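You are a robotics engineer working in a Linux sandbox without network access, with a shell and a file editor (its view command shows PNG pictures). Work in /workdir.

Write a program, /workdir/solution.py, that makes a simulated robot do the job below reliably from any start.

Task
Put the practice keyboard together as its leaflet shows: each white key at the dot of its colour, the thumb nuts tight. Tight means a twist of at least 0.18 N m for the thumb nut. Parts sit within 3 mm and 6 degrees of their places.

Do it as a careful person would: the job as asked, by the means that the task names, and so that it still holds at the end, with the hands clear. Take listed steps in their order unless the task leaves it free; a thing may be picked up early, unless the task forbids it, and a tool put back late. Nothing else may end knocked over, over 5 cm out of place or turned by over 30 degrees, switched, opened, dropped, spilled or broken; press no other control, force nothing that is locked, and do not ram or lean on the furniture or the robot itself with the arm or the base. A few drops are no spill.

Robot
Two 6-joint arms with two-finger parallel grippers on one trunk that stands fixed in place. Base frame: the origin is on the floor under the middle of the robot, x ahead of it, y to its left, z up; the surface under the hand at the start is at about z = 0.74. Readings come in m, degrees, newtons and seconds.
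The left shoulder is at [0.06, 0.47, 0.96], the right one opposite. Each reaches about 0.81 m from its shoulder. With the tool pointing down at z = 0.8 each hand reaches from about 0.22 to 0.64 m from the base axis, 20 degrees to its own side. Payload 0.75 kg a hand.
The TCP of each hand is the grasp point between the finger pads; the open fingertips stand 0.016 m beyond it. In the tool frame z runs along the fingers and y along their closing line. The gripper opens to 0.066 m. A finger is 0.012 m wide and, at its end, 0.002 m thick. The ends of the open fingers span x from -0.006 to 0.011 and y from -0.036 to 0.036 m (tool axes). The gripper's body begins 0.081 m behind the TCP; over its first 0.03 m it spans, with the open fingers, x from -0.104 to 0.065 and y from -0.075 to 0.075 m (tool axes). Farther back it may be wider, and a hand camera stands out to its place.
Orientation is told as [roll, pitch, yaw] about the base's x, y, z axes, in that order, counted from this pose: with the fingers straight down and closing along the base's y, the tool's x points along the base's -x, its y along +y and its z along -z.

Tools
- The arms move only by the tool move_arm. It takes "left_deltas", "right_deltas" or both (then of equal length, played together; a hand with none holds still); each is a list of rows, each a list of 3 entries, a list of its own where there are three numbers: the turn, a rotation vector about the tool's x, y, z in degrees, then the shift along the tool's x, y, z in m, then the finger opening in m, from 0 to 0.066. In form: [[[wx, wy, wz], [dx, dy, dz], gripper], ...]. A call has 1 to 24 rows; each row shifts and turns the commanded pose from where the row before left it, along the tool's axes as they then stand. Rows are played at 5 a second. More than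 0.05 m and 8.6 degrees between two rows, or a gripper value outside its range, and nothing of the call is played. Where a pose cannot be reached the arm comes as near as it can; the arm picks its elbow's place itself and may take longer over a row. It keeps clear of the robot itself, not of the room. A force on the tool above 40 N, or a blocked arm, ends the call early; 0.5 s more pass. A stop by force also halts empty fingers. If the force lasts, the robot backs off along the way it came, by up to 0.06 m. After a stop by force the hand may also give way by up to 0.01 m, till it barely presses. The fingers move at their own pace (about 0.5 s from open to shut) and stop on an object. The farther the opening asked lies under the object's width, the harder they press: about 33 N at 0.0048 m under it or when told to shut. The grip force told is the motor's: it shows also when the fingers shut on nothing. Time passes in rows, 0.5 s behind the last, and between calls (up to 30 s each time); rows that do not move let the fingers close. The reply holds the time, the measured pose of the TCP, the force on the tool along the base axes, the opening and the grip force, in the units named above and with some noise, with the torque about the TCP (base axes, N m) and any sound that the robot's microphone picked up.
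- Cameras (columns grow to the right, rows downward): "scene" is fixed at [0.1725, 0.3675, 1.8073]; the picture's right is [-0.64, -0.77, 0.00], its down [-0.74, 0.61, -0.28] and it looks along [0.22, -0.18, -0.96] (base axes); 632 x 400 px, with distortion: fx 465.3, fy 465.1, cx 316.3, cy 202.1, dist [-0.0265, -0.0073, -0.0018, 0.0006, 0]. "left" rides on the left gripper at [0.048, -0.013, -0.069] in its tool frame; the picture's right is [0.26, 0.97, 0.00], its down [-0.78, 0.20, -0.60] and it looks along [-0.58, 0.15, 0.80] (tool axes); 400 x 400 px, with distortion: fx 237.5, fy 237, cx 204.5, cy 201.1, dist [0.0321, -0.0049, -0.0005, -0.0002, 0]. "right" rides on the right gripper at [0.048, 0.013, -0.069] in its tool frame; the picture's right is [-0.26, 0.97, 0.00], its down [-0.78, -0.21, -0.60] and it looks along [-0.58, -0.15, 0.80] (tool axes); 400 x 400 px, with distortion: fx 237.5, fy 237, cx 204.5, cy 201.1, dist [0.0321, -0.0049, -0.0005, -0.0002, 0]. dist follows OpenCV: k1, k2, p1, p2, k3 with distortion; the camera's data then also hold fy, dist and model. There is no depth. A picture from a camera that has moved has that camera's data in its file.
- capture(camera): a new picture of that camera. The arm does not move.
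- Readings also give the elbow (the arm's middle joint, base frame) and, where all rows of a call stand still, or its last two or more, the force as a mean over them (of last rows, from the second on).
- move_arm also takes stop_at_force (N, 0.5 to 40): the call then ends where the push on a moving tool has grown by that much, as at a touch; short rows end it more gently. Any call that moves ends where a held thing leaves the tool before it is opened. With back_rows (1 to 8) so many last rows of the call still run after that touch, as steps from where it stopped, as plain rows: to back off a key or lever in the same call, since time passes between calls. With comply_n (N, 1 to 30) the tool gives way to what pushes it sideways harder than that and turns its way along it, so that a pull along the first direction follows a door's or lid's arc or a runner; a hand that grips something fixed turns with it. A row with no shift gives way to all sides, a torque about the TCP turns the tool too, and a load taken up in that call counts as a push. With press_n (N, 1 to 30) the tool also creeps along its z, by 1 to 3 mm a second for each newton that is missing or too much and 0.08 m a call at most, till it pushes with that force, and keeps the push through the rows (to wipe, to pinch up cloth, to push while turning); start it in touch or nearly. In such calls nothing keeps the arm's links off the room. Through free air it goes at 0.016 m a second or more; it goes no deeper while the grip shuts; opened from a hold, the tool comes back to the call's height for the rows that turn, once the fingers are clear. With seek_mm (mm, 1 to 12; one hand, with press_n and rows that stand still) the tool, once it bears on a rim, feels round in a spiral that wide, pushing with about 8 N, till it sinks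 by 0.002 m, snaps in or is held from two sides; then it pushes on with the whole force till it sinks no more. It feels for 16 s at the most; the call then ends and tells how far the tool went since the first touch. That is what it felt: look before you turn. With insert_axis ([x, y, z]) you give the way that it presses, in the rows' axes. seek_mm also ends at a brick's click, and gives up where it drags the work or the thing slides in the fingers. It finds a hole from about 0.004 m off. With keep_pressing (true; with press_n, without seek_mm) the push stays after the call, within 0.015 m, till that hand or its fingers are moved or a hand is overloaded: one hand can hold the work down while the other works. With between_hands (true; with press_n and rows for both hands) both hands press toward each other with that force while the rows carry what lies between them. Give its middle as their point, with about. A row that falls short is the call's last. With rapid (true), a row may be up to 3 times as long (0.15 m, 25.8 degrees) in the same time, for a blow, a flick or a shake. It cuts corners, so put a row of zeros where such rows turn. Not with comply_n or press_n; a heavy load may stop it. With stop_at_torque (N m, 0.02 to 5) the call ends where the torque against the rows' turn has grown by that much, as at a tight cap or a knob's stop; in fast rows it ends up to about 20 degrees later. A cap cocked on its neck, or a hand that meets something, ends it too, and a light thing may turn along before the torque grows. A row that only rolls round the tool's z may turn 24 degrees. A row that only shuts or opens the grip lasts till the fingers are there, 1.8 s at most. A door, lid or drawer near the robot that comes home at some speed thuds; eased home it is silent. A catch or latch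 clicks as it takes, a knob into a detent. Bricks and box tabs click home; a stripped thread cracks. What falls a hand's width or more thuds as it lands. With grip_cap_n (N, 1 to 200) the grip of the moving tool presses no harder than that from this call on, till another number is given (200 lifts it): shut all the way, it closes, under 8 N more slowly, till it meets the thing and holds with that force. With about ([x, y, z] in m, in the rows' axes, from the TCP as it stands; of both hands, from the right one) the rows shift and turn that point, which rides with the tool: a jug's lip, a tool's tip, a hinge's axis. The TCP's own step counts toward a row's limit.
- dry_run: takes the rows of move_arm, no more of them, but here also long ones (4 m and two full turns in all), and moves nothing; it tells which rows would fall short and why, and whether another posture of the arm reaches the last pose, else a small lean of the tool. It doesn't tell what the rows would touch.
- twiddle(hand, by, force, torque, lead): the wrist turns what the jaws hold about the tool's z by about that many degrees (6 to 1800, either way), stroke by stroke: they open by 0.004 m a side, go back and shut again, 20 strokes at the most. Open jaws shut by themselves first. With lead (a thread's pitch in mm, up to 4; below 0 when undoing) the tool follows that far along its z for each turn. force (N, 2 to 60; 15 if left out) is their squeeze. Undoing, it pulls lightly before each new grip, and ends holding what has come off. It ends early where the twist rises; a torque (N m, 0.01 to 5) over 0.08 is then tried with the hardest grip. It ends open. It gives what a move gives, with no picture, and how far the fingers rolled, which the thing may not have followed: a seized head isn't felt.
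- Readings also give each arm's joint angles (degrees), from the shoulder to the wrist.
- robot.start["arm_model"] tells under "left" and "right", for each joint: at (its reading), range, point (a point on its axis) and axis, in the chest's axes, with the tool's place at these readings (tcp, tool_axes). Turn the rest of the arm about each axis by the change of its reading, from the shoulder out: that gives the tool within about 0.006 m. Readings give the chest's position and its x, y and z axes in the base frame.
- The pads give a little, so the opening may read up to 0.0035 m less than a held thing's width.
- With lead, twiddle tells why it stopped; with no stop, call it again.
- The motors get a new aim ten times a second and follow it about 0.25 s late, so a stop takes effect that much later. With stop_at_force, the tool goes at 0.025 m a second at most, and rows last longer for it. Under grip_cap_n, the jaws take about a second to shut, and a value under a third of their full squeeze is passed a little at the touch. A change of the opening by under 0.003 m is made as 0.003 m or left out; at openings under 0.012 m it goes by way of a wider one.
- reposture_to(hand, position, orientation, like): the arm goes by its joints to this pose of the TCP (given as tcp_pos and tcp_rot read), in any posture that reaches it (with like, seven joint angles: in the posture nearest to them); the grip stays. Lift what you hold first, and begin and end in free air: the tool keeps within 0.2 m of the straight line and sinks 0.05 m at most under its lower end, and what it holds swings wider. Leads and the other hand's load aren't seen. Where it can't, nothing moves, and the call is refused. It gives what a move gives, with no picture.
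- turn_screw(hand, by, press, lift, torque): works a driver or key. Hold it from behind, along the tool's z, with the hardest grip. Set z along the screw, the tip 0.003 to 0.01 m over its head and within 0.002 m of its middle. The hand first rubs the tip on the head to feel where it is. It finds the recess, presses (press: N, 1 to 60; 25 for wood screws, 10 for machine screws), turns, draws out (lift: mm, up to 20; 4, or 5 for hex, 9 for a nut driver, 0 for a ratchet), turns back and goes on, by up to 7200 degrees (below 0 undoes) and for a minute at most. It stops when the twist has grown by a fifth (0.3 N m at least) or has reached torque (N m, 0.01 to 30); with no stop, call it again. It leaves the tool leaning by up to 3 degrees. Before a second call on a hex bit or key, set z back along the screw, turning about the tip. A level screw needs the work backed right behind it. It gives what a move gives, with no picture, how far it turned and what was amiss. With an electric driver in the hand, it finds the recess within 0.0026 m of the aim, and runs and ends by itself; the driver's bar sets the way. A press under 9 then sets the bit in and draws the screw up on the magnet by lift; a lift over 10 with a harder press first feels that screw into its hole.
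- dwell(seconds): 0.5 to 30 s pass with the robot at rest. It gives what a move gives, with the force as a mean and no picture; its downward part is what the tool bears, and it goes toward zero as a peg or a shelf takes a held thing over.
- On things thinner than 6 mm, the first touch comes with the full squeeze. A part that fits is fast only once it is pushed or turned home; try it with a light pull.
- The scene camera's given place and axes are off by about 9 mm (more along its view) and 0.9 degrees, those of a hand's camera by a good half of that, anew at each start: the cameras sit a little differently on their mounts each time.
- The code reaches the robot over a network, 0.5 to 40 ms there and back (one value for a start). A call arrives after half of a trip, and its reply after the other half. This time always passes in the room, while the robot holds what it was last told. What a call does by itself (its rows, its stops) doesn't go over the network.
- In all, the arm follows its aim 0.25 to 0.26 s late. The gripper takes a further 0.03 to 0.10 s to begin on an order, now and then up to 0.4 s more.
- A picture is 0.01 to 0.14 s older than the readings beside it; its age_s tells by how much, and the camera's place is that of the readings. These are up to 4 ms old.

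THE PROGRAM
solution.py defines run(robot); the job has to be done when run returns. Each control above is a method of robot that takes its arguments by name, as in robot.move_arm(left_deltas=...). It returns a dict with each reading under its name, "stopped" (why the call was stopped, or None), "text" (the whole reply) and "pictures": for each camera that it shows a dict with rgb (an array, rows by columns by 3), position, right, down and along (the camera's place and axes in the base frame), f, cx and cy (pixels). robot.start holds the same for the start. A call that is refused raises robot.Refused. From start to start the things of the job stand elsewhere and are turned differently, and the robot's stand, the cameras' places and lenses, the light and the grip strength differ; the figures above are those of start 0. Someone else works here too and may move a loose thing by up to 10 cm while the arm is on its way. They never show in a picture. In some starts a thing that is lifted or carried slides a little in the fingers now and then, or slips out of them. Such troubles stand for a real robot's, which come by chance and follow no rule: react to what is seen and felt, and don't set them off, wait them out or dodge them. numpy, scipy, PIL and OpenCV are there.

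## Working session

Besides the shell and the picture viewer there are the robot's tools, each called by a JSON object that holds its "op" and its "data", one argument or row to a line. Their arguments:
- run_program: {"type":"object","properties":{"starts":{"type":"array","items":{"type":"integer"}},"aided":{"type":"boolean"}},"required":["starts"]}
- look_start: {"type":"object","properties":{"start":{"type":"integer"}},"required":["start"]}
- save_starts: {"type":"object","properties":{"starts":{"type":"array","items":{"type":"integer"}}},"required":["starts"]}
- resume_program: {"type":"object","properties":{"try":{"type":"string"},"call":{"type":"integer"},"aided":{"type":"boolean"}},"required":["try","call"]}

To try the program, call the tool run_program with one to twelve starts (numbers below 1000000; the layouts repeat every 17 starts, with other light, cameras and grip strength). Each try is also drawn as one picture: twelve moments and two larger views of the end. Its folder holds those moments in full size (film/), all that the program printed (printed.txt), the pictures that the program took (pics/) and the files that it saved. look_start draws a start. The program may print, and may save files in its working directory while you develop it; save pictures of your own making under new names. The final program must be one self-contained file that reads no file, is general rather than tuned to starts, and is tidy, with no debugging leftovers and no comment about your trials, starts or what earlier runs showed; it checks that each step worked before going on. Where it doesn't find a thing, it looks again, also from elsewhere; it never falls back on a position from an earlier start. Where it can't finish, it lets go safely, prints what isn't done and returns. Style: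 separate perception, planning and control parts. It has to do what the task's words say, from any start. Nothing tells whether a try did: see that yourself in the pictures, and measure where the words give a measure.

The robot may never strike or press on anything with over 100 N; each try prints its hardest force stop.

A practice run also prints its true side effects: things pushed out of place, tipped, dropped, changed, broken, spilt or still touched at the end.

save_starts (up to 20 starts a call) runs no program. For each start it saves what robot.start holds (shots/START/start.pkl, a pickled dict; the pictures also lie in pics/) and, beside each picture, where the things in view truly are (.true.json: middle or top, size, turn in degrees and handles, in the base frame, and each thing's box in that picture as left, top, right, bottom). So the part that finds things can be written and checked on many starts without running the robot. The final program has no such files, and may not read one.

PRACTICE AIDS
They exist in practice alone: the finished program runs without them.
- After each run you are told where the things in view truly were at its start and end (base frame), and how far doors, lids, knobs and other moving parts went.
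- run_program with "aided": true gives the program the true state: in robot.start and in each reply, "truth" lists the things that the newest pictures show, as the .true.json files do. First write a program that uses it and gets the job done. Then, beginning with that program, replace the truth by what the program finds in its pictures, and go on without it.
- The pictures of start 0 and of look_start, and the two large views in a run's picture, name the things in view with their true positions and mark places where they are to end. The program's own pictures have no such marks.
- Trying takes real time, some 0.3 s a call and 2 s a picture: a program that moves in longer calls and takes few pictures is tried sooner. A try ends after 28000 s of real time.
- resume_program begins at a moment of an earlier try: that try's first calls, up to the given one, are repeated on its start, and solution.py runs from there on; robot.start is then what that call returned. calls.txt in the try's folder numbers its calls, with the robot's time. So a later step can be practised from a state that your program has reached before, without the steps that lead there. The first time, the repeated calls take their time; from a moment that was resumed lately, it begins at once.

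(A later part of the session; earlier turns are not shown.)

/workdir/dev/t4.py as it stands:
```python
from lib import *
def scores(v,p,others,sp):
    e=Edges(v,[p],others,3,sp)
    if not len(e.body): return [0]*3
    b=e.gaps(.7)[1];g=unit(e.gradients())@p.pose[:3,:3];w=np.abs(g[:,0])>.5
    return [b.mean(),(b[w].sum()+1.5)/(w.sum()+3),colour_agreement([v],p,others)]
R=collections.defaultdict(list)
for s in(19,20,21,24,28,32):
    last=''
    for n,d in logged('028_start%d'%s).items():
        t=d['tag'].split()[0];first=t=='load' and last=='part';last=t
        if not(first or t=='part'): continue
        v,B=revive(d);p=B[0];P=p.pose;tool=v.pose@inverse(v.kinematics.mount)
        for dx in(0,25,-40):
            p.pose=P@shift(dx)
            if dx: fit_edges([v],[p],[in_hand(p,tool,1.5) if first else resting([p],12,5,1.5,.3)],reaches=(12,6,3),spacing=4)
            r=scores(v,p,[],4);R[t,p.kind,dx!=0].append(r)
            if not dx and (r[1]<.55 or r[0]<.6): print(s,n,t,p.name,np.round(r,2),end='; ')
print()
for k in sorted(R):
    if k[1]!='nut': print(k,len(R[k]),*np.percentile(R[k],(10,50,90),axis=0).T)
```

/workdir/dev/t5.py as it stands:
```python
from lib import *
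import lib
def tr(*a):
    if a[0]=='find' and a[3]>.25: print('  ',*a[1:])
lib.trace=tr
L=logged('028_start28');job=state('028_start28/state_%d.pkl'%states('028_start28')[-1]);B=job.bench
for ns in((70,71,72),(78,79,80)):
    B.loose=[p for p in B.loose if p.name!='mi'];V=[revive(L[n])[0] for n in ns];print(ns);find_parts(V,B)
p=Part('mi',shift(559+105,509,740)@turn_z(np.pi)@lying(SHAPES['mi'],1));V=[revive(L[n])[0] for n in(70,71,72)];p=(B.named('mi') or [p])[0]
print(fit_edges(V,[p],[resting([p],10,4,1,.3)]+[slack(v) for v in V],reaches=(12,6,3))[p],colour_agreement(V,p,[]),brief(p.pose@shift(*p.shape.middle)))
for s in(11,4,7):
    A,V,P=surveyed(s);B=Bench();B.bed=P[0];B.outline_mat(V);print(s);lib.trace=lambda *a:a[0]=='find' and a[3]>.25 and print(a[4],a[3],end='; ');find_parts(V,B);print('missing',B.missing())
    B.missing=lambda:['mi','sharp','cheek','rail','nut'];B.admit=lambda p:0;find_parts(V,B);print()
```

```bash
cd /workdir && cat src/90_run.py src/80_skills.py
```

```text
# ======================================================================
# The job
# ======================================================================

class Assembly:
    """Goes through the leaflet's steps, and sorts out what goes wrong on the way."""

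    # How many moves a task may take, and how many of them a search for a lost part counts for.
    MOST_MOVES, SEARCH_EFFORT = {"fit": 14, "tighten": 12}, 3

    def __init__(self, robot):
        self.arms, self.bench = [Arm(robot, side) for side in ("left", "right")], Bench()
        self.lookout = Lookout(self.arms, self.bench)
        self.fitter = Fitter(self.lookout)
        self.hitches = (Trouble, robot.Refused, cv2.error, ValueError)
        self.move, self.failed_takes, self.unseated = None, [], []

    def left_to_do(self):
        """The tasks that are still open, in their order: (verb, step)."""
        bench = self.bench
        slack_nuts = [step for part, step in bench.step_of.items() if part.kind == "nut" and part not in bench.tight]
        empty_seats = [step for step in STEPS if not bench.fitted_by(step)]
        return [("tighten", step) for step in slack_nuts] + [("fit", step) for step in empty_seats]

    def attempt(self, action, *arguments):
        """Returns whether an action went through."""
        try:
            action(*arguments)
            return True
        except self.hitches as hitch:
            print(f"Hitch: {hitch}.")
            trace("HITCH", action.__name__, hitch)
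            return False

    def fit(self, step):
        """Makes one move toward fitting a step's part: to its seat, to a better place, upright, or clear of another."""
        arms, bench, fitter = self.arms, self.bench, self.fitter
        for part in bench.named(step.name):
            if in_seat(part, bench.bed.pose @ step.seat):
                bench.take_as_fitted(part, step)
                return
        move, onward = next_moves(arms, bench, step)
        if not move or sum(np.linalg.norm(place - move.part.middle) < 15 for place in self.failed_takes) > 1:
            self.loosen([move.part] if move else bench.named(step.name))
            return
        trace("STEP", step.name, move.part.name, move.arm.side, move.final, bool(onward), round(move.cost, 1), brief(move.grasp.tool))
        self.move = move
        self.failed_takes.append(move.part.middle)
        fitter.take(move)
        self.failed_takes = []
        if onward:
            fitter.hand_over(move, onward)
        if not move.final:
            fitter.put_down(onward or move)
            if move.part.kind == "nut":
                self.lookout.check_place(move.part.middle)
            return
        (fitter.start_nut if step.name == "nut" else fitter.seat)(move, step)
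        bench.take_as_fitted(move.part, step)

    def loosen(self, parts):
        """Pushes one of some parts that can't be taken as they lie."""
        self.move, self.failed_takes = shoving_move(self.arms, self.bench, parts), []
        if not self.move:
            raise Trouble("no hand can get at the next part")
        trace("SHOVE", self.move.part.name, self.move.arm.side, brief(self.move.start), brief(self.move.goal))
        self.fitter.shove(self.move)

    def tighten(self, step):
        screwing = Screwing(self.lookout, self.bench.fitted_by(step), step)
        try:
            screwing.tighten()
        except Trouble:
            screwing.arm.mishaps[id(screwing.plan.grasp)] += 1
            raise
        self.bench.tight.append(screwing.nut)

    def check_bed(self):
        """Finds the bed again, and takes back the last step if its part isn't where it was put."""
        bench, lookout = self.bench, self.lookout
        lookout.check_bed()
        for part in bench.fitted[-1:]:
            if part not in bench.tight and part in astray([lookout.overview], bench):
                bench.take_as_loose(part)
                lookout.check_place(part.middle)

    def check_seats(self):
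        """Takes back the step of a part that has been knocked out of its seat before the rail has come over it."""
        bench, lookout = self.bench, self.lookout
        if bench.named("rail") and not bench.missing() and (part := lookout.knocked_out()):
            print(f"Hitch: the {part.name} has left its seat.")
            trace("HITCH", "knocked out", part.name)
            bench.take_as_loose(part)
            lookout.check_place(part.middle)
            lookout.find_missing()

    def unload(self, arm):
        if arm.holding:
            self.fitter.put_down(unloading_move(arm, self.bench))

    def recover(self, step):
        """Frees the hands after a hitch, and finds out how things stand."""
        for arm in self.arms:
            self.attempt(self.fitter.back_off, arm)
        self.attempt(self.check_bed)
        for arm in self.arms:
            if not self.attempt(self.unload, arm):
                self.attempt(self.fitter.back_off, arm)
        if self.move:
            self.move.arm.mishaps[id(self.move.grasp)] += 1
        for part in [self.move.part] if self.move else self.bench.named(step.name)[-1:]:
            self.attempt(self.lookout.check_place, part.middle)
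        self.attempt(self.lookout.find_missing)

    def work(self):
        """Works through the tasks. A nut that won't go tight is passed over; a part that won't fit ends the work."""
        moves = collections.Counter()
        self.attempt(self.lookout.find_missing)
        while tasks := [(verb, step) for verb, step in self.left_to_do()
                        if moves[verb, id(step)] <= self.MOST_MOVES[verb]]:
            (verb, step), self.move = tasks[0], None
            moves[verb, id(step)] += 1 if verb == "tighten" or self.bench.named(step.name) else self.SEARCH_EFFORT
            if moves["fit", id(step)] > self.MOST_MOVES["fit"]:
                return
            action = self.fit if verb == "fit" else self.tighten
            if any(arm.held for arm in self.arms) or not self.attempt(action, step):
                self.recover(step)
            self.attempt(self.check_seats)

    def inspect(self):
        """A last look at the keyboard, from well above it."""
        self.lookout.check_bed()
        self.unseated = astray([self.lookout.overview], self.bench)

    def clear_hands(self):
        for arm in self.arms:
            self.attempt(self.unload, arm)
            self.attempt(self.lookout.park, arm)

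    def report(self):
        tasks = [f"seat the {part.name}" for part in self.unseated]
        tasks += [f"{verb} the {step.name}" for verb, step in self.left_to_do()]
        print(f"Not done: {', '.join(tasks)}." if tasks else "The keyboard is put together, and both nuts are tight.")


def run(robot):
    job = Assembly(robot)
    if job.attempt(job.lookout.survey) or job.attempt(job.lookout.survey):
        job.work()
        job.attempt(job.inspect)
    job.clear_hands()
    job.report()


# ======================================================================
# Control: taking, setting down and fitting parts
# ======================================================================

class Lowering:
    """Brings the part in one hand down over its pins, first one pin and then the other."""

    def __init__(self, lookout, arm, step, goal):
        self.lookout, self.bench, self.arm, self.part = lookout, lookout.bench, arm, arm.held
        self.seat = inverse(self.bench.bed.pose) @ goal
        self.seat[2, 3] = step.seat[2, 3]
        camera = apply(self.seat @ inverse(arm.hold), arm.kinematics.mount[:3, 3])
        self.pins = np.array(sorted(step.pins, key=lambda pin: (-pin[2], np.linalg.norm(pin - camera))))
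        self.span = self.pins[-1] - self.pins[0]
        self.radii = iter((1.0, 1.4, 1.9, 1.4, 2.4, 1.9))
        self.first_depth = 5.0 if self.part.kind in ("key", "sharp") else 7.0
        # Where both pins are equally high, the part is tilted so that it meets the second one later.
        rise = max(0.0, 1.2 * self.first_depth + self.span[2])
        self.tilt = np.cross(self.span, UP) * rise / max(self.span @ self.span, 1)

    def over(self, height, aside=(0, 0), swing=0.0, tilted=1.0):
        """The tool pose that holds the first hole at a height over its pin, shifted aside or swung about the pin."""
        pivot = shift(*self.pins[0, :2], self.seat[2, 3])
        turn = pivot @ turn_z(swing) @ from_twist(np.r_[0, 0, 0, tilted * self.tilt]) @ inverse(pivot)
        return self.bench.bed.pose @ shift(*aside, height - self.seat[2, 3]) @ turn @ self.seat @ inverse(self.arm.hold)

    @property
    def holes(self):
        """Where the lower ends of the part's holes were last seen, in the bed's frame."""
        holes = self.pins * (1, 1, 0) + UP * self.seat[2, 3]
        return apply(inverse(self.bench.bed.pose) @ self.part.pose @ inverse(self.seat), holes)

    @property
    def height(self):
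        return self.holes[0, 2]

    def depths(self):
        """Looks, and returns how deep each pin is in its hole; zero or less where it isn't in."""
        self.lookout.sight_bed(self.arm)
        offsets = self.pins - self.holes
        trace("  holes", (-offsets).round(1).tolist(), self.arm.reply[self.arm.side + "_ft_force"])
        return offsets[:, 2] * (np.linalg.norm(offsets[:, :2], axis=1) < 4)

    def approach(self):
        arm, top = self.arm, self.pins[0, 2]
        self.lookout.send(arm, above(arm.kinematics, self.over(top), 38))
        self.lookout.sight_bed(arm, first=True)

    def feel_for_hole(self, height, radii):
        """Circles the part on the pin that holds it up, and makes up for the arm giving way sideways as it presses."""
        aside = np.zeros(2)
        for radius in radii:
            miss = self.arm.miss(self.over(height))
            trace("    step", miss.round(1), radius, self.arm.reply[self.arm.side + "_ft_force"])
            if miss[2] > -0.4 * self.first_depth:
                return
            aside = np.clip(aside + 0.8 * miss[:2], -4, 4)
            self.arm.steer([shift(*aside) @ self.over(height, radius * way) for _, way in circling(11)], True)

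    def meet_first_pin(self):
        arm, top = self.arm, self.pins[0, 2]
        for radius in self.radii:
            arm.glide(self.over(top + 5 + 1.5 * arm.scatter))
            self.depths()
            way_there = [blend(arm.tool, self.over(top + 1), share) for share in np.linspace(0.25, 1, 6)]
            arm.steer(way_there + [self.over(top - depth) for depth in np.arange(self.first_depth + 1)], True)
            self.feel_for_hole(top - self.first_depth, (radius, radius + 0.7))
            if self.depths()[0] > 0.47 * self.first_depth:
                return
        raise Trouble(f"the {self.part.name} does not find its pin")

    def slide(self, end, tilted=1.0):
        """Takes the part along its pins to a height, in short steps, and jiggles it past the step in a stud."""
        arm, height, binds = self.arm, self.height, 0
        while height != end:
            height = max(end, height - 9, SHANK_TOP - 6 if height > SHANK_TOP - 3 else end)
            arm.glide(self.over(height, tilted=tilted), 3, touching=True)
            if arm.held_up(self.over(height, tilted=tilted)):
                if self.part.kind not in ("cheek", "rail"):
                    return
                binds += 1
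                self.depths()
                if binds > 8:
                    raise Trouble(f"the {self.part.name} binds on its pin")
                height = self.height
                self.jiggle(height, tilted, binds)
                self.depths()

    def jiggle(self, height, tilted, attempt):
        """Rubs the part to and fro over whatever holds it up, with a growing push; each time in another way."""
        swing = (-0.5, 0, 0.5)[attempt % 3] * DEG
        self.arm.steer([self.over(height - 4 * share, (1.8 + 1.5 * share) * sway, swing * (share < 0.9), tilted)
                        for share, sway in crisscross(23, attempt)], True)

    def meet_second_pin(self, lowest):
        arm, (first, second) = self.arm, self.pins[:, 2]
        start, end = min(first - self.first_depth + 0.5, second + 3), max(lowest, second - 9)
        clear_of_neighbour = 0.6 * DEG * (self.part.kind == "key")
        for radius in (0.7, 1.4, 2.2, 3.0) + (4.0,) * (self.part.kind == "rail"):
            if abs(self.height - start) > 2.5:
                self.slide(start)
            reach = radius / np.linalg.norm(self.span[:2]) + 0.15 * DEG
            swings = [(share, clear_of_neighbour * share + reach * sway[1]) for share, sway in wiggle(22)]
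            arm.steer([self.over(start + (end - start) * share, (0, 0), swing, 1 - share)
                       for share, swing in swings], True)
            if self.depths().min() > 2.6:
                return
        raise Trouble(f"the {self.part.name} does not go down")

    def lowest(self):
        """The lowest height to which the hand can take the part and still open."""
        heights = self.seat[2, 3] + np.arange(0.5, 17)
        rooms = [hand_room(self.over(height, tilted=0), self.arm.width + 5, self.bench.apart_from(self.part))
                 for height in heights]
        return max([heights[0]] + [height + 1 for height, clear in zip(heights, rooms) if clear < 0.7])


class Fitter:
    """The hands' skills."""

    def __init__(self, lookout):
        self.lookout, self.bench = lookout, lookout.bench

    def widest_opening(self, tool, width, part):
        """The opening that leaves the fingers most room between a part and its neighbours."""
        def leeway(gap):
            outside = hand_room(tool, width + 2 * gap, others, lambda points: self.bench.floor(points) - 5)
            return min(gap, outside)

        others = self.bench.apart_from(part)
        return width + 2 * max((9, 7, 5, 4, 3), key=leeway)

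    def close_on(self, move, tool, wider=0.0):
        """Shuts the fingers, which are about at a tool pose, on a part. Returns by how much they missed that pose."""
        arm = move.arm
        arm.grip(0)
        trace("gripped", arm.width, arm.miss(tool).round(1), arm.reply[arm.side + "_gripper_force"])
        if not (-18 if move.part.on_edge else -4.5) < arm.width - move.grasp.width < 6 + wider:
            raise Trouble(f"the fingers did not close on the {move.part.name}")
        missed = from_twist(to_twist(inverse(arm.tool) @ tool) * (1, 0, 1, 0, 1, 0))
        arm.held, arm.hold, arm.errand = move.part, missed @ inverse(move.grasp.tool), move
        return missed

    def lift_load(self, arm, height, step=12.0):
        """Lifts a held part, off the bed in short, circling steps. One that sticks there is put back and let go."""
        part, start, up = arm.held, arm.tool, 0
        outline = apply(start @ arm.hold, part.shape.edge_point[::3])
        while up < STUD_TOP and room(outline + UP * up, [self.bench.bed]) < 2:
            tools = [shift(*0.6 * sway, up + 8 * share) @ start for share, sway in circling(5)]
            if not arm.steer(tools, True):
                break
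            trace("  lifting", arm.miss(tools[-1]).round(1), arm.reply[arm.side + "_ft_force"])
            if arm.miss(tools[-1])[2] > 8 + 2 * arm.scatter:
                arm.glide(start, 4, touching=True)
                self.let_go(arm)
                raise Trouble(f"the {part.name} sticks on its pins")
            up += 8
        arm.lift(height - up, step)

    def take(self, move):
        """Picks a loose part up."""
        arm, part, grasp = move.arm, move.part, move.grasp
        part.pose = min((part.pose @ turn for turn in symmetries(part.name)),
                        key=lambda like: np.abs(like - move.start).sum())
        grip = inverse(part.pose) @ move.start @ grasp.tool
        near, others, arm.opening = backed_off(part.pose @ grip, 36), self.bench.apart_from(part), WIDE_OPEN
        height = next((up for up in (14, 28, 42) if hand_room(shift(z=up) @ near, WIDE_OPEN, others) > 5), 56)
        self.lookout.send(arm, above(arm.kinematics, near, height))
        if not self.lookout.sight_part(arm, part):
            raise Trouble(f"the {part.name} is not where it was")
        tool = part.pose @ grip
        wider = 10 * np.abs(grip - grasp.tool)[:3, 1].max()
        arm.grip(self.widest_opening(tool, grasp.width + wider, part))
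        if not (arm.glide(backed_off(tool, 26)) and arm.settle(tool, 1.7, 6)):
            raise Trouble(f"the fingers do not get down to the {part.name}")
        missed = self.close_on(move, tool, wider)
        if part.on_edge:
            arm.lift(45)
            return
        holds = [missed @ blend(inverse(grasp.tool), inverse(grip), share) for share in (1, 0.5)]
        if not self.lookout.fit_load(arm, arm.picture(), holds):
            arm.held = None
            raise Trouble(f"the {part.name} is not where it was")
        self.lift_load(arm, 45)
        self.lookout.sight_load(arm, holds)

    def hand_over(self, offer, onward):
        """Passes the held part to the other hand."""
        giver, taker, part = offer.arm, onward.arm, offer.part
        self.lookout.send(giver, giver.kinematics.joints(offer.goal @ inverse(giver.hold)))
        self.lookout.sight_load(giver)
        taker.opening = WIDE_OPEN
        near = taker.kinematics.joints(part.pose @ onward.grasp.tool @ shift(z=-55))
        if near is None or not taker.travel(near, part.middle[2] + 20):
            raise Trouble(f"the {taker.side} hand does not get to the {part.name}")
        self.lookout.sight_offer(taker, giver)
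        tool = part.pose @ onward.grasp.tool
        taker.opening = onward.grasp.width + 20
        if not (taker.settle(tool @ shift(z=-26), 3) and taker.settle(tool, 1.7)):
            raise Trouble(f"the {taker.side} hand does not get to the {part.name}")
        self.close_on(onward._replace(start=onward.goal), tool)
        giver.held = None
        giver.grip(offer.grasp.width + 20)
        giver.glide(giver.tool @ shift(z=-60))

    def let_go(self, arm):
        """Opens the fingers just enough, and takes the hand up."""
        part, arm.held = arm.held, None
        part.pose = arm.tool @ arm.hold
        arm.grip(self.widest_opening(arm.tool, arm.width, part))
        arm.glide(shift(z=22) @ arm.tool, 6)
        arm.lift(25)
        arm.grip(WIDE_OPEN)

    def put_down(self, move):
        """Lays the held part down."""
        arm, part = move.arm, move.part
        self.lookout.send(arm, above(arm.kinematics, move.goal @ move.grasp.tool, 45))
        seen = self.lookout.fit_load(arm, arm.picture())
        tool = move.goal @ inverse(arm.hold)
        clear = hand_room(tool, arm.width, self.bench.apart_from(part), self.bench.floor)
        if seen and arm.solve(tool) is not None and clear > -3:
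            arm.descend(tool, 7)
        else:
            arm.descend(move.goal @ move.grasp.tool, 35)
        self.let_go(arm)
        rest, level = lying(part.shape, quarter_turns(move.goal)), Part(part.name, move.goal).lowest
        place = shift(*part.middle[:2], level) @ turn_z(heading(part.pose))
        part.pose = place @ shift(*-apply(rest, part.shape.middle)[:2]) @ rest

    def shove(self, move):
        """Pushes a loose part along with the shut fingers, but not against anything that holds it."""
        arm, tool = move.arm, move.start @ move.grasp.tool
        arm.opening = 0
        self.lookout.send(arm, above(arm.kinematics, tool, 40))
        arm.descend(tool, 21)
        for share in np.linspace(0.2, 1, 5):
            if arm.near(tool, 4, 1.5):
                tool = blend(move.start, move.goal, share) @ move.grasp.tool
                arm.glide(tool, 4, touching=True)
        arm.lift(45)
        self.lookout.check_place(move.part.middle)

    def press(self, arm, part, tool, rise):
        """Pushes a part that stands `rise` too high down with the shut fingers, at the place where they held it."""
        tip = apply(inverse(part.pose) @ tool, (PAD_MIDDLE, 0, FINGER[0, 0]))
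        top = 60 - min(part.shape.cast(np.array([tip[0], 0, 60]), -UP[None])[0][0], 60)
        tool = shift(z=top - tip[2]) @ tool
        arm.opening = 0
        self.lookout.send(arm, above(arm.kinematics, tool, 25))
        arm.glide(shift(z=6) @ tool)
        for depth in np.arange(-2, rise + 2, 4):
            arm.steer([shift(*0.8 * sway, -depth - 4 * share) @ tool for share, sway in circling(8)], True)
            if arm.miss(shift(z=-depth - 4) @ tool)[2] < -7:
                break
        arm.lift(45)
        arm.grip(WIDE_OPEN)

    def seat(self, move, step):
        """Lowers the held part on to its pins, lets it go and sees that it is home."""
        arm, part = move.arm, move.part
        lowering = Lowering(self.lookout, arm, step, move.goal)
        lowering.approach()
        lowering.meet_first_pin()
        lowering.meet_second_pin(lowering.lowest())
        lowering.slide(lowering.lowest(), tilted=0)
        tool = lowering.over(lowering.lowest(), tilted=0)
        trace("release", lowering.lowest() - step.seat[2, 3], arm.miss(tool).round(1))
        self.let_go(arm)
        for presses_left in (2, 1, 0):
            off = self.lookout.sight_seated(arm, part, lowering.seat)
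            if off < (2.0 if presses_left else 2.8):
                return
            if off > 20 or not presses_left:
                raise Trouble(f"the {part.name} is not in its seat")
            self.press(arm, part, tool, off)

    def start_nut(self, move, step):
        """Slips the held nut over its stud, down to the start of the thread, and lets it go."""
        lowering = Lowering(self.lookout, move.arm, step, move.goal)
        lowering.approach()
        depth = 0.0
        while depth < 6:
            lowering.meet_first_pin()
            lowering.slide(step.seat[2, 3] + THREAD_LENGTH)
            depth = lowering.depths()[0]
        self.let_go(move.arm)
        self.bench.turns[id(step)] = 0.0

    def back_off(self, arm):
        """Takes a hand up from whatever it was doing, with its part if it still has one."""
        if arm.held and not arm.holding:
            arm.held.pose = arm.tool @ arm.hold
            self.bench.loose = [part for part in self.bench.loose if part is not arm.held]
            arm.held = None
        if not arm.held and arm.opening < arm.width + 1 < WIDE_OPEN:
            arm.grip(arm.width + 8)
        height = np.clip(self.bench.level + HIGH_ENOUGH + 30 - arm.tool[2, 3], 0, 75)
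        if arm.held:
            self.lift_load(arm, height, 6)
        else:
            arm.lift(height, 6)
```

```bash
cd /workdir && cat /tmp/t5.py /tmp/t4.py dev/lib.py dev/rs.sh dev/full.sh dev/ed.py 2>&1 | head -220
```

```text
import os; os.environ['VERB']='1'
exec(open('/workdir/dev/lib.py').read())
def setup():
    job=state('050_start749/state_275.pkl');b=job.bench
    re=b.fitted[1];b.take_as_loose(re);b.loose.remove(re)
    # the bed as in run 049
    v=clean_view('049_start749',341,job);follow_bed(v,b)
    return job
if __name__=='__main__':
  for calls in ((316,318,320),(343,345,347),(361,363,365),(367,369,371),(395,397,399))[:int(sys.argv[1])]:
    job=setup();b=job.bench
    vs=[clean_view('049_start749',c,job) for c in calls]
    print('==',calls,b.missing(),b.bed.middle)
    t=time.time();h=review(vs,b);print([(p.name,brief(p.pose@shift(*p.shape.middle))) for p in b.named('re')],h,round(time.time()-t))
exec(open('/workdir/dev/lib.py').read())
def presence(view,part,bench):
    seen = Part(part.name, part.pose)
    rating = rate([view], seen, bench.apart_from(part), (7, 3), resting([seen], 1.0, 0.8, lift=1.5, tilt=0.5))
    return rating * (misfit(seen, part.pose) < 5)
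def joint(views,part,bench):
    seen = Part(part.name, part.pose)
    vs=clearest_views(views, part, 3, least=0.4)
    if not vs: return np.nan
    rating = rate(vs, seen, bench.apart_from(part), (7, 3), resting([seen], 1.0, 0.8, lift=1.5, tilt=0.5))
    return rating * (misfit(seen, part.pose) < 5)
def show(run,st,calls):
    job=state(st);b=job.bench;vs=[]
    for c in calls:
        v=clean_view(run,c,job);close_in(v,b);vs.append(v)
        print(c,[(p.name,round(presence(v,p,b),2) if clearest_views([v],p,1,0.4) else '-') for p in b.fitted])
    print('joint',[(p.name,round(joint(vs[-3:],p,b),2)) for p in b.fitted])
print(states('050_start749'),states('050_start751'))
show('049_start749','050_start749/state_223.pkl',(221,223,225,227,229))
show('049_start749','050_start749/state_250.pkl',(255,257))
# loads the program's sections + drawing helpers for offline work
import os; os.environ['OPENBLAS_NUM_THREADS']='1'
import sys,glob,json,time,pickle; sys.path.insert(0,'/workdir/dev')
from v import sheet,load
for f in sorted(glob.glob('/workdir/src/*.py')): exec(compile(open(f).read(),f,'exec'))
np.set_printoptions(precision=2,suppress=True,linewidth=200)
exec(open('/workdir/dev/draw.py').read())
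def survey_data(run):
    D=load(run)
    class R: start=D['start']
    A={s:Arm(R,s) for s in('left','right')};V=[]
    for e in D['log']:
        v=View(e['p'],A[e['side']].kinematics,e['q'],A[e['side']].gain);v.hide_fingers(66,16);v.tag=e['tag'];v.side=e['side'];V.append(v)
    return A,V
def truth(s): return json.load(open(f'/workdir/shots/{s%17}/pics/000_scene.true.json'))['things']
VERB=int(os.environ.get('VERB',0))
def trace(*a):
    if VERB: print(*a)
def compare(parts,s):
    T=truth(s);out=[]
    for p in parts:
        c=[t for t in T if p.name in t['name'].split()]
        if not c: out.append(f'{p.name}{p.middle.round()}');continue
        t=min(c,key=lambda t:np.linalg.norm(np.array(t['centre'])*1000-p.middle));d=p.middle-np.array(t['centre'])*1000
        out.append('%s %.0f,%.0f,%.0f/%.0f'%(p.name,*d,wrap(heading(p.pose)-(t['yaw']+90*(p.name!='rail'))*DEG)/DEG)+('' if p.pose[2,2]>.998 else ' T%.0f'%np.degrees(np.arccos(p.pose[2,2]))))
    print(len(parts),'; '.join(out))
def surveyed(s):
    A,V=survey_data(f'006_start{s}');(A['left'].gain[:],A['right'].gain[:]),el,er,C,P=pickle.load(open(f'/tmp/s1_{s}.pkl','rb'));A['left'].kinematics.errors=el;A['right'].kinematics.errors=er
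    for v,(T,l) in zip(V,C): v.pose=T;v.locked=l;v.hide_fingers(66)
    return A,V,[Part(*p) for p in P]
PAL=np.array([(120,120,120),(40,70,130),(120,60,20),(230,190,110),(255,255,255),(0,0,0),(0,200,0),(255,0,0),(255,255,0)],float)
def topimg(top): return (np.einsum('kij,kc->ijc',np.array([top.odds[n] for n in SURFACES]),PAL)+60*~top.seen[...,None]).astype(np.uint8)
def logged(run):
    out={}
    with open(glob.glob(f'/workdir/runs/{run}*/views.pkl')[0] if '_' not in run else f'/workdir/runs/{run}/views.pkl','rb') as f:
        while True:
            try: d=pickle.load(f)
            except EOFError: return out
            out[d['n']]=d
def revive(d):
    v=View.__new__(View);v.__dict__.update(d['v']);v.rgb=cv2.imdecode(d['png'],1);v.free=np.unpackbits(d['free']).reshape(400,400)
    v.kinematics=Kinematics.__new__(Kinematics);v.kinematics.__dict__.update(d['kin']);return v,[Part(*b) for b in d['bodies']]
def state(path):
    D=pickle.load(open('/workdir/runs/'+path,'rb'))
    class R: start=pickle.load(open('/workdir/shots/0/start.pkl','rb'));Refused=KeyError
    job=Assembly(R);b=job.bench
    for a,(k,d) in zip(job.arms,D['arms']): a.kinematics.__dict__.update(k);d.pop('servo',0);a.__dict__.update(d)
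    b.bed=Part('bed',D['bed']);b.mat=D['mat'];b.loose=[Part(*p) for p in D['loose']];b.step_of={Part(*p):STEPS[k] for p,k in zip(D['fitted'],D.get('steps',range(17)))};return job
def states(run): return sorted(int(f.split('_')[-1][:-4]) for f in glob.glob(f'/workdir/runs/{run}/state_*.pkl'))
def clean_calls(run):
    caps=[int(l.split()[0]) for l in open('/workdir/runs/%s/calls.txt'%run) if 'capture' in l]
    fs=sorted((f for f in glob.glob('/workdir/runs/%s/pics/*.png'%run) if not f.split('/')[-1].startswith('000')),key=lambda f:int(f.split('/')[-1].split('_')[0]))
    return dict(zip(caps,fs))
def clean_view(run,call,job,opening=66):
    """a View from a clean run's picture, with the calibration of a dev state of the same start"""
    f=clean_calls(run)[call];p=json.load(open(f[:-3]+'json'));p['rgb']=cv2.imread(f)[...,::-1]
    arm=job.arms['right' in f.split('/')[-1]];k=arm.kinematics
    v=View(p,k,k.backward(View.told_pose(p)@inverse(k.told_mount)),arm.gain);v.hide_fingers(opening);return v
def trace_view(*a): pass
def trace_views(*a): pass
#!/bin/bash
# rs.sh RUNDIR CALL UPTO LIMIT_MINUTES [driver]: builds solution.py to resume
cd /workdir; ls runs/$1/state_$2.pkl && echo "STATE='$1/state_$2.pkl';UPTO=$3;LIMIT=$4" > /tmp/st.py && ./mk.sh dev/h.py /tmp/st.py dev/${5:-x8}.py; date
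#!/bin/bash
# full.sh UPTO LIMIT_MINUTES [HITCHES] [FAULTS]: builds solution.py with the harness for whole tries
cd /workdir; echo "UPTO=$1;LIMIT=$2;HITCHES=${3:-4};FAULTS=${4:-dict()}" > /tmp/st.py && ./mk.sh dev/h.py /tmp/st.py; date
import glob
def F(f): return f if '/' in f else glob.glob('/workdir/src/%s*.py'%f)[0]
def sub(f,a,b):
    f=F(f);s=open(f).read();assert a in s,(f,a);open(f,'w').write(s.replace(a,b,1))
def span(f,a,z,b):
    f=F(f);s=open(f).read();i=s.index(a);j=s.index(z,i+1) if z else len(s);open(f,'w').write(s[:i]+b+s[j:])
def add(f,b): open(F(f),'a').write(b)
import re
def ws(f,a,b):
    f=F(f);s=open(f).read();p='.*?'.join(r'\s+'.join(map(re.escape,x.split())) for x in a.split('…'));m=re.search(p,s,re.S);assert m and len(m.group())<700,(f,a);open(f,'w').write(s[:m.start()]+b+s[m.end():])
```

```bash
cd /workdir && cp -r src old/src_ctx15_start && time python3 /tmp/t5.py 5 2>&1 | cut -c1-200
```

```text
== (316, 318, 320) ['re'] [426.41  95.28 795.28]
review rail 0.62
find key 0.78 0.43 re (565.5 280.5 759.5 | -177.2 0.1 -90.3)
find key 0.74 0.46 re (565.4 333.2 762.0 | -179.4 -0.1 -90.6)
find key 0.67 0.42 re (218.7 388.9 764.3 | 90.1 0.1 -95.1)
find key 0.66 0.42 re (213.5 316.6 761.6 | 180.0 -0.0 -94.1)
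find key 0.65 0.37 re (221.9 297.4 762.0 | -179.9 0.0 -101.0)
find key 0.65 0.33 re (221.9 373.0 762.3 | -180.0 -0.1 99.6)
find key 0.65 0.26 re (600.1 25.4 753.0 | -180.0 -0.0 -107.4)
find key 0.64 0.37 re (213.0 249.1 761.8 | -179.9 -0.0 -93.9)
find key 0.64 0.46 re (216.2 364.6 763.2 | 34.2 3.2 -93.8)
find key 0.62 0.68 re (218.0 428.5 764.3 | 33.7 3.6 -94.5)
find rail 0.98 0.64 rail (262.4 235.5 760.3 | 0.2 -0.0 85.9)
find rail 0.94 0.64 rail (261.7 235.4 759.5 | -1.0 0.1 -94.1)
find rail 0.88 0.43 rail (261.4 217.4 760.7 | -0.2 0.0 -94.0)
find rail 0.82 0.49 rail (265.9 282.2 760.5 | 0.3 -0.0 86.0)
find rail 0.8 0.35 rail (260.0 194.9 760.8 | 0.1 0.0 86.1)
[('re', '(218.0 428.5 764.3 | 33.7 3.6 -94.5)')] [] 9
== (343, 345, 347) ['re'] [426.41  95.28 795.28]
review rail 0.61
find key 0.87 0.46 re (612.8 331.7 754.5 | -90.1 0.0 -116.2)
find key 0.77 0.21 re (604.2 356.7 754.7 | -90.0 -0.0 -118.0)
find key 0.77 0.44 re (617.9 338.5 755.2 | -90.2 0.1 -110.5)
find key 0.76 0.0 None None
find key 0.76 0.0 None None
find key 0.75 0.0 None None
find key 0.75 0.0 None None
find key 0.73 0.0 None None
find key 0.73 0.0 None None
find key 0.72 0.24 re (390.3 527.5 767.1 | -40.0 0.7 179.7)
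find rail 0.86 0.72 rail (260.2 237.8 757.9 | 1.0 0.4 86.1)
stray 0.27 re (489.2 160.2 805.3 | -168.5 3.3 19.6)
[] [array([533.1 , 155.73, 795.38])] 17
== (361, 363, 365) ['re'] [426.41  95.28 795.28]
find key 0.81 0.0 None None
find key 0.79 0.3 re (566.3 315.1 763.8 | 90.2 -0.0 -90.5)
find key 0.77 0.0 None None
find key 0.77 0.46 re (566.0 256.2 763.8 | 90.4 0.1 -90.8)
find key 0.76 0.0 None None
find key 0.75 0.35 re (236.2 440.4 763.2 | 30.1 -2.3 -104.1)
find key 0.73 0.0 None None
find key 0.73 0.0 None None
find key 0.72 0.47 re (215.5 382.0 760.4 | 30.2 -2.4 -88.8)
find key 0.72 0.28 re (243.7 497.3 762.5 | -15.9 2.3 98.4)
stray 0.3 re (529.8 163.9 800.3 | 109.6 9.1 14.6)
[] [array([526.11, 158.43, 802.17])] 15
== (367, 369, 371) ['re'] [426.41  95.28 795.28]
review sharp 0.62
review rail 0.63
find key 0.75 0.44 re (565.3 234.6 762.1 | -179.9 0.0 -91.4)
find key 0.73 0.5 re (565.7 274.7 763.8 | -90.3 0.0 -90.5)
find key 0.69 0.44 re (217.8 352.0 763.9 | 90.2 0.1 -91.4)
find key 0.67 0.42 re (214.3 262.9 761.6 | 179.8 0.0 -93.7)
find key 0.65 0.38 re (220.2 262.8 761.7 | -180.0 -0.0 -99.2)
find key 0.63 0.0 None None
find key 0.63 0.43 re (210.6 295.5 761.9 | 180.0 0.0 -96.0)
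find key 0.61 0.37 re (213.1 208.5 762.0 | 180.0 -0.1 -93.7)
find key 0.6 0.72 re (220.7 380.7 767.8 | 30.9 4.0 -95.2)
find sharp 0.91 0.63 sharp (484.8 -138.6 767.5 | 0.2 0.1 173.4)
find sharp 0.9 0.3 sharp (570.9 -109.8 758.6 | 90.1 -0.1 78.5)
find sharp 0.8 0.0 None None
find sharp 0.79 0.34 sharp (565.0 -104.1 765.0 | -28.1 -0.2 60.8)
find sharp 0.74 0.0 None None
find rail 0.97 0.64 rail (262.6 235.9 760.3 | 0.2 0.2 86.0)
find rail 0.94 0.62 rail (266.1 236.0 764.5 | -0.8 3.4 -96.7)
find rail 0.89 0.53 rail (265.0 263.7 760.7 | -0.2 0.1 -94.1)
find rail 0.84 0.29 rail (260.5 195.9 761.0 | 0.1 0.0 85.8)
find rail 0.83 0.51 rail (264.9 279.0 759.4 | 1.2 1.6 87.3)
[('re', '(220.7 380.7 767.8 | 30.9 4.0 -95.2)')] [] 11
== (395, 397, 399) ['re'] [426.41  95.28 795.28]
review rail 0.61
find key 0.74 0.44 re (567.0 289.5 764.1 | -89.6 0.0 -89.2)
find key 0.71 0.51 re (566.1 328.8 764.0 | -90.6 0.0 -90.5)
find key 0.68 0.26 re (219.6 335.2 763.7 | 90.0 0.0 -102.3)
find key 0.66 0.46 re (219.9 325.6 770.3 | 36.7 2.3 -94.6)
find key 0.66 0.46 re (215.5 394.9 761.7 | -180.0 -0.1 -91.7)
find key 0.65 0.4 re (213.9 259.0 762.2 | 180.0 0.0 -93.0)
find key 0.65 0.0 None None
find key 0.63 0.37 re (217.4 278.7 764.7 | 89.9 0.0 -93.5)
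find key 0.59 0.26 re (217.6 410.8 763.7 | 90.0 0.0 100.2)
find key 0.58 0.37 re (212.9 217.9 762.5 | -179.9 0.1 -92.0)
find rail 0.98 0.65 rail (262.1 235.3 760.0 | -0.3 0.0 -94.1)
find rail 0.94 0.64 rail (262.3 235.7 760.2 | 0.2 0.0 85.9)
find rail 0.88 0.47 rail (263.9 252.0 760.5 | 0.3 -0.1 85.9)
find rail 0.82 0.45 rail (265.6 271.9 760.8 | -0.2 0.1 -94.2)
find rail 0.82 0.33 rail (259.7 195.6 760.3 | -0.3 -0.0 -94.0)
[('re', '(566.1 328.8 764.0 | -90.6 0.0 -90.5)')] [] 8
real	1m36.495s
user	1m34.583s
sys	0m1.762s
```

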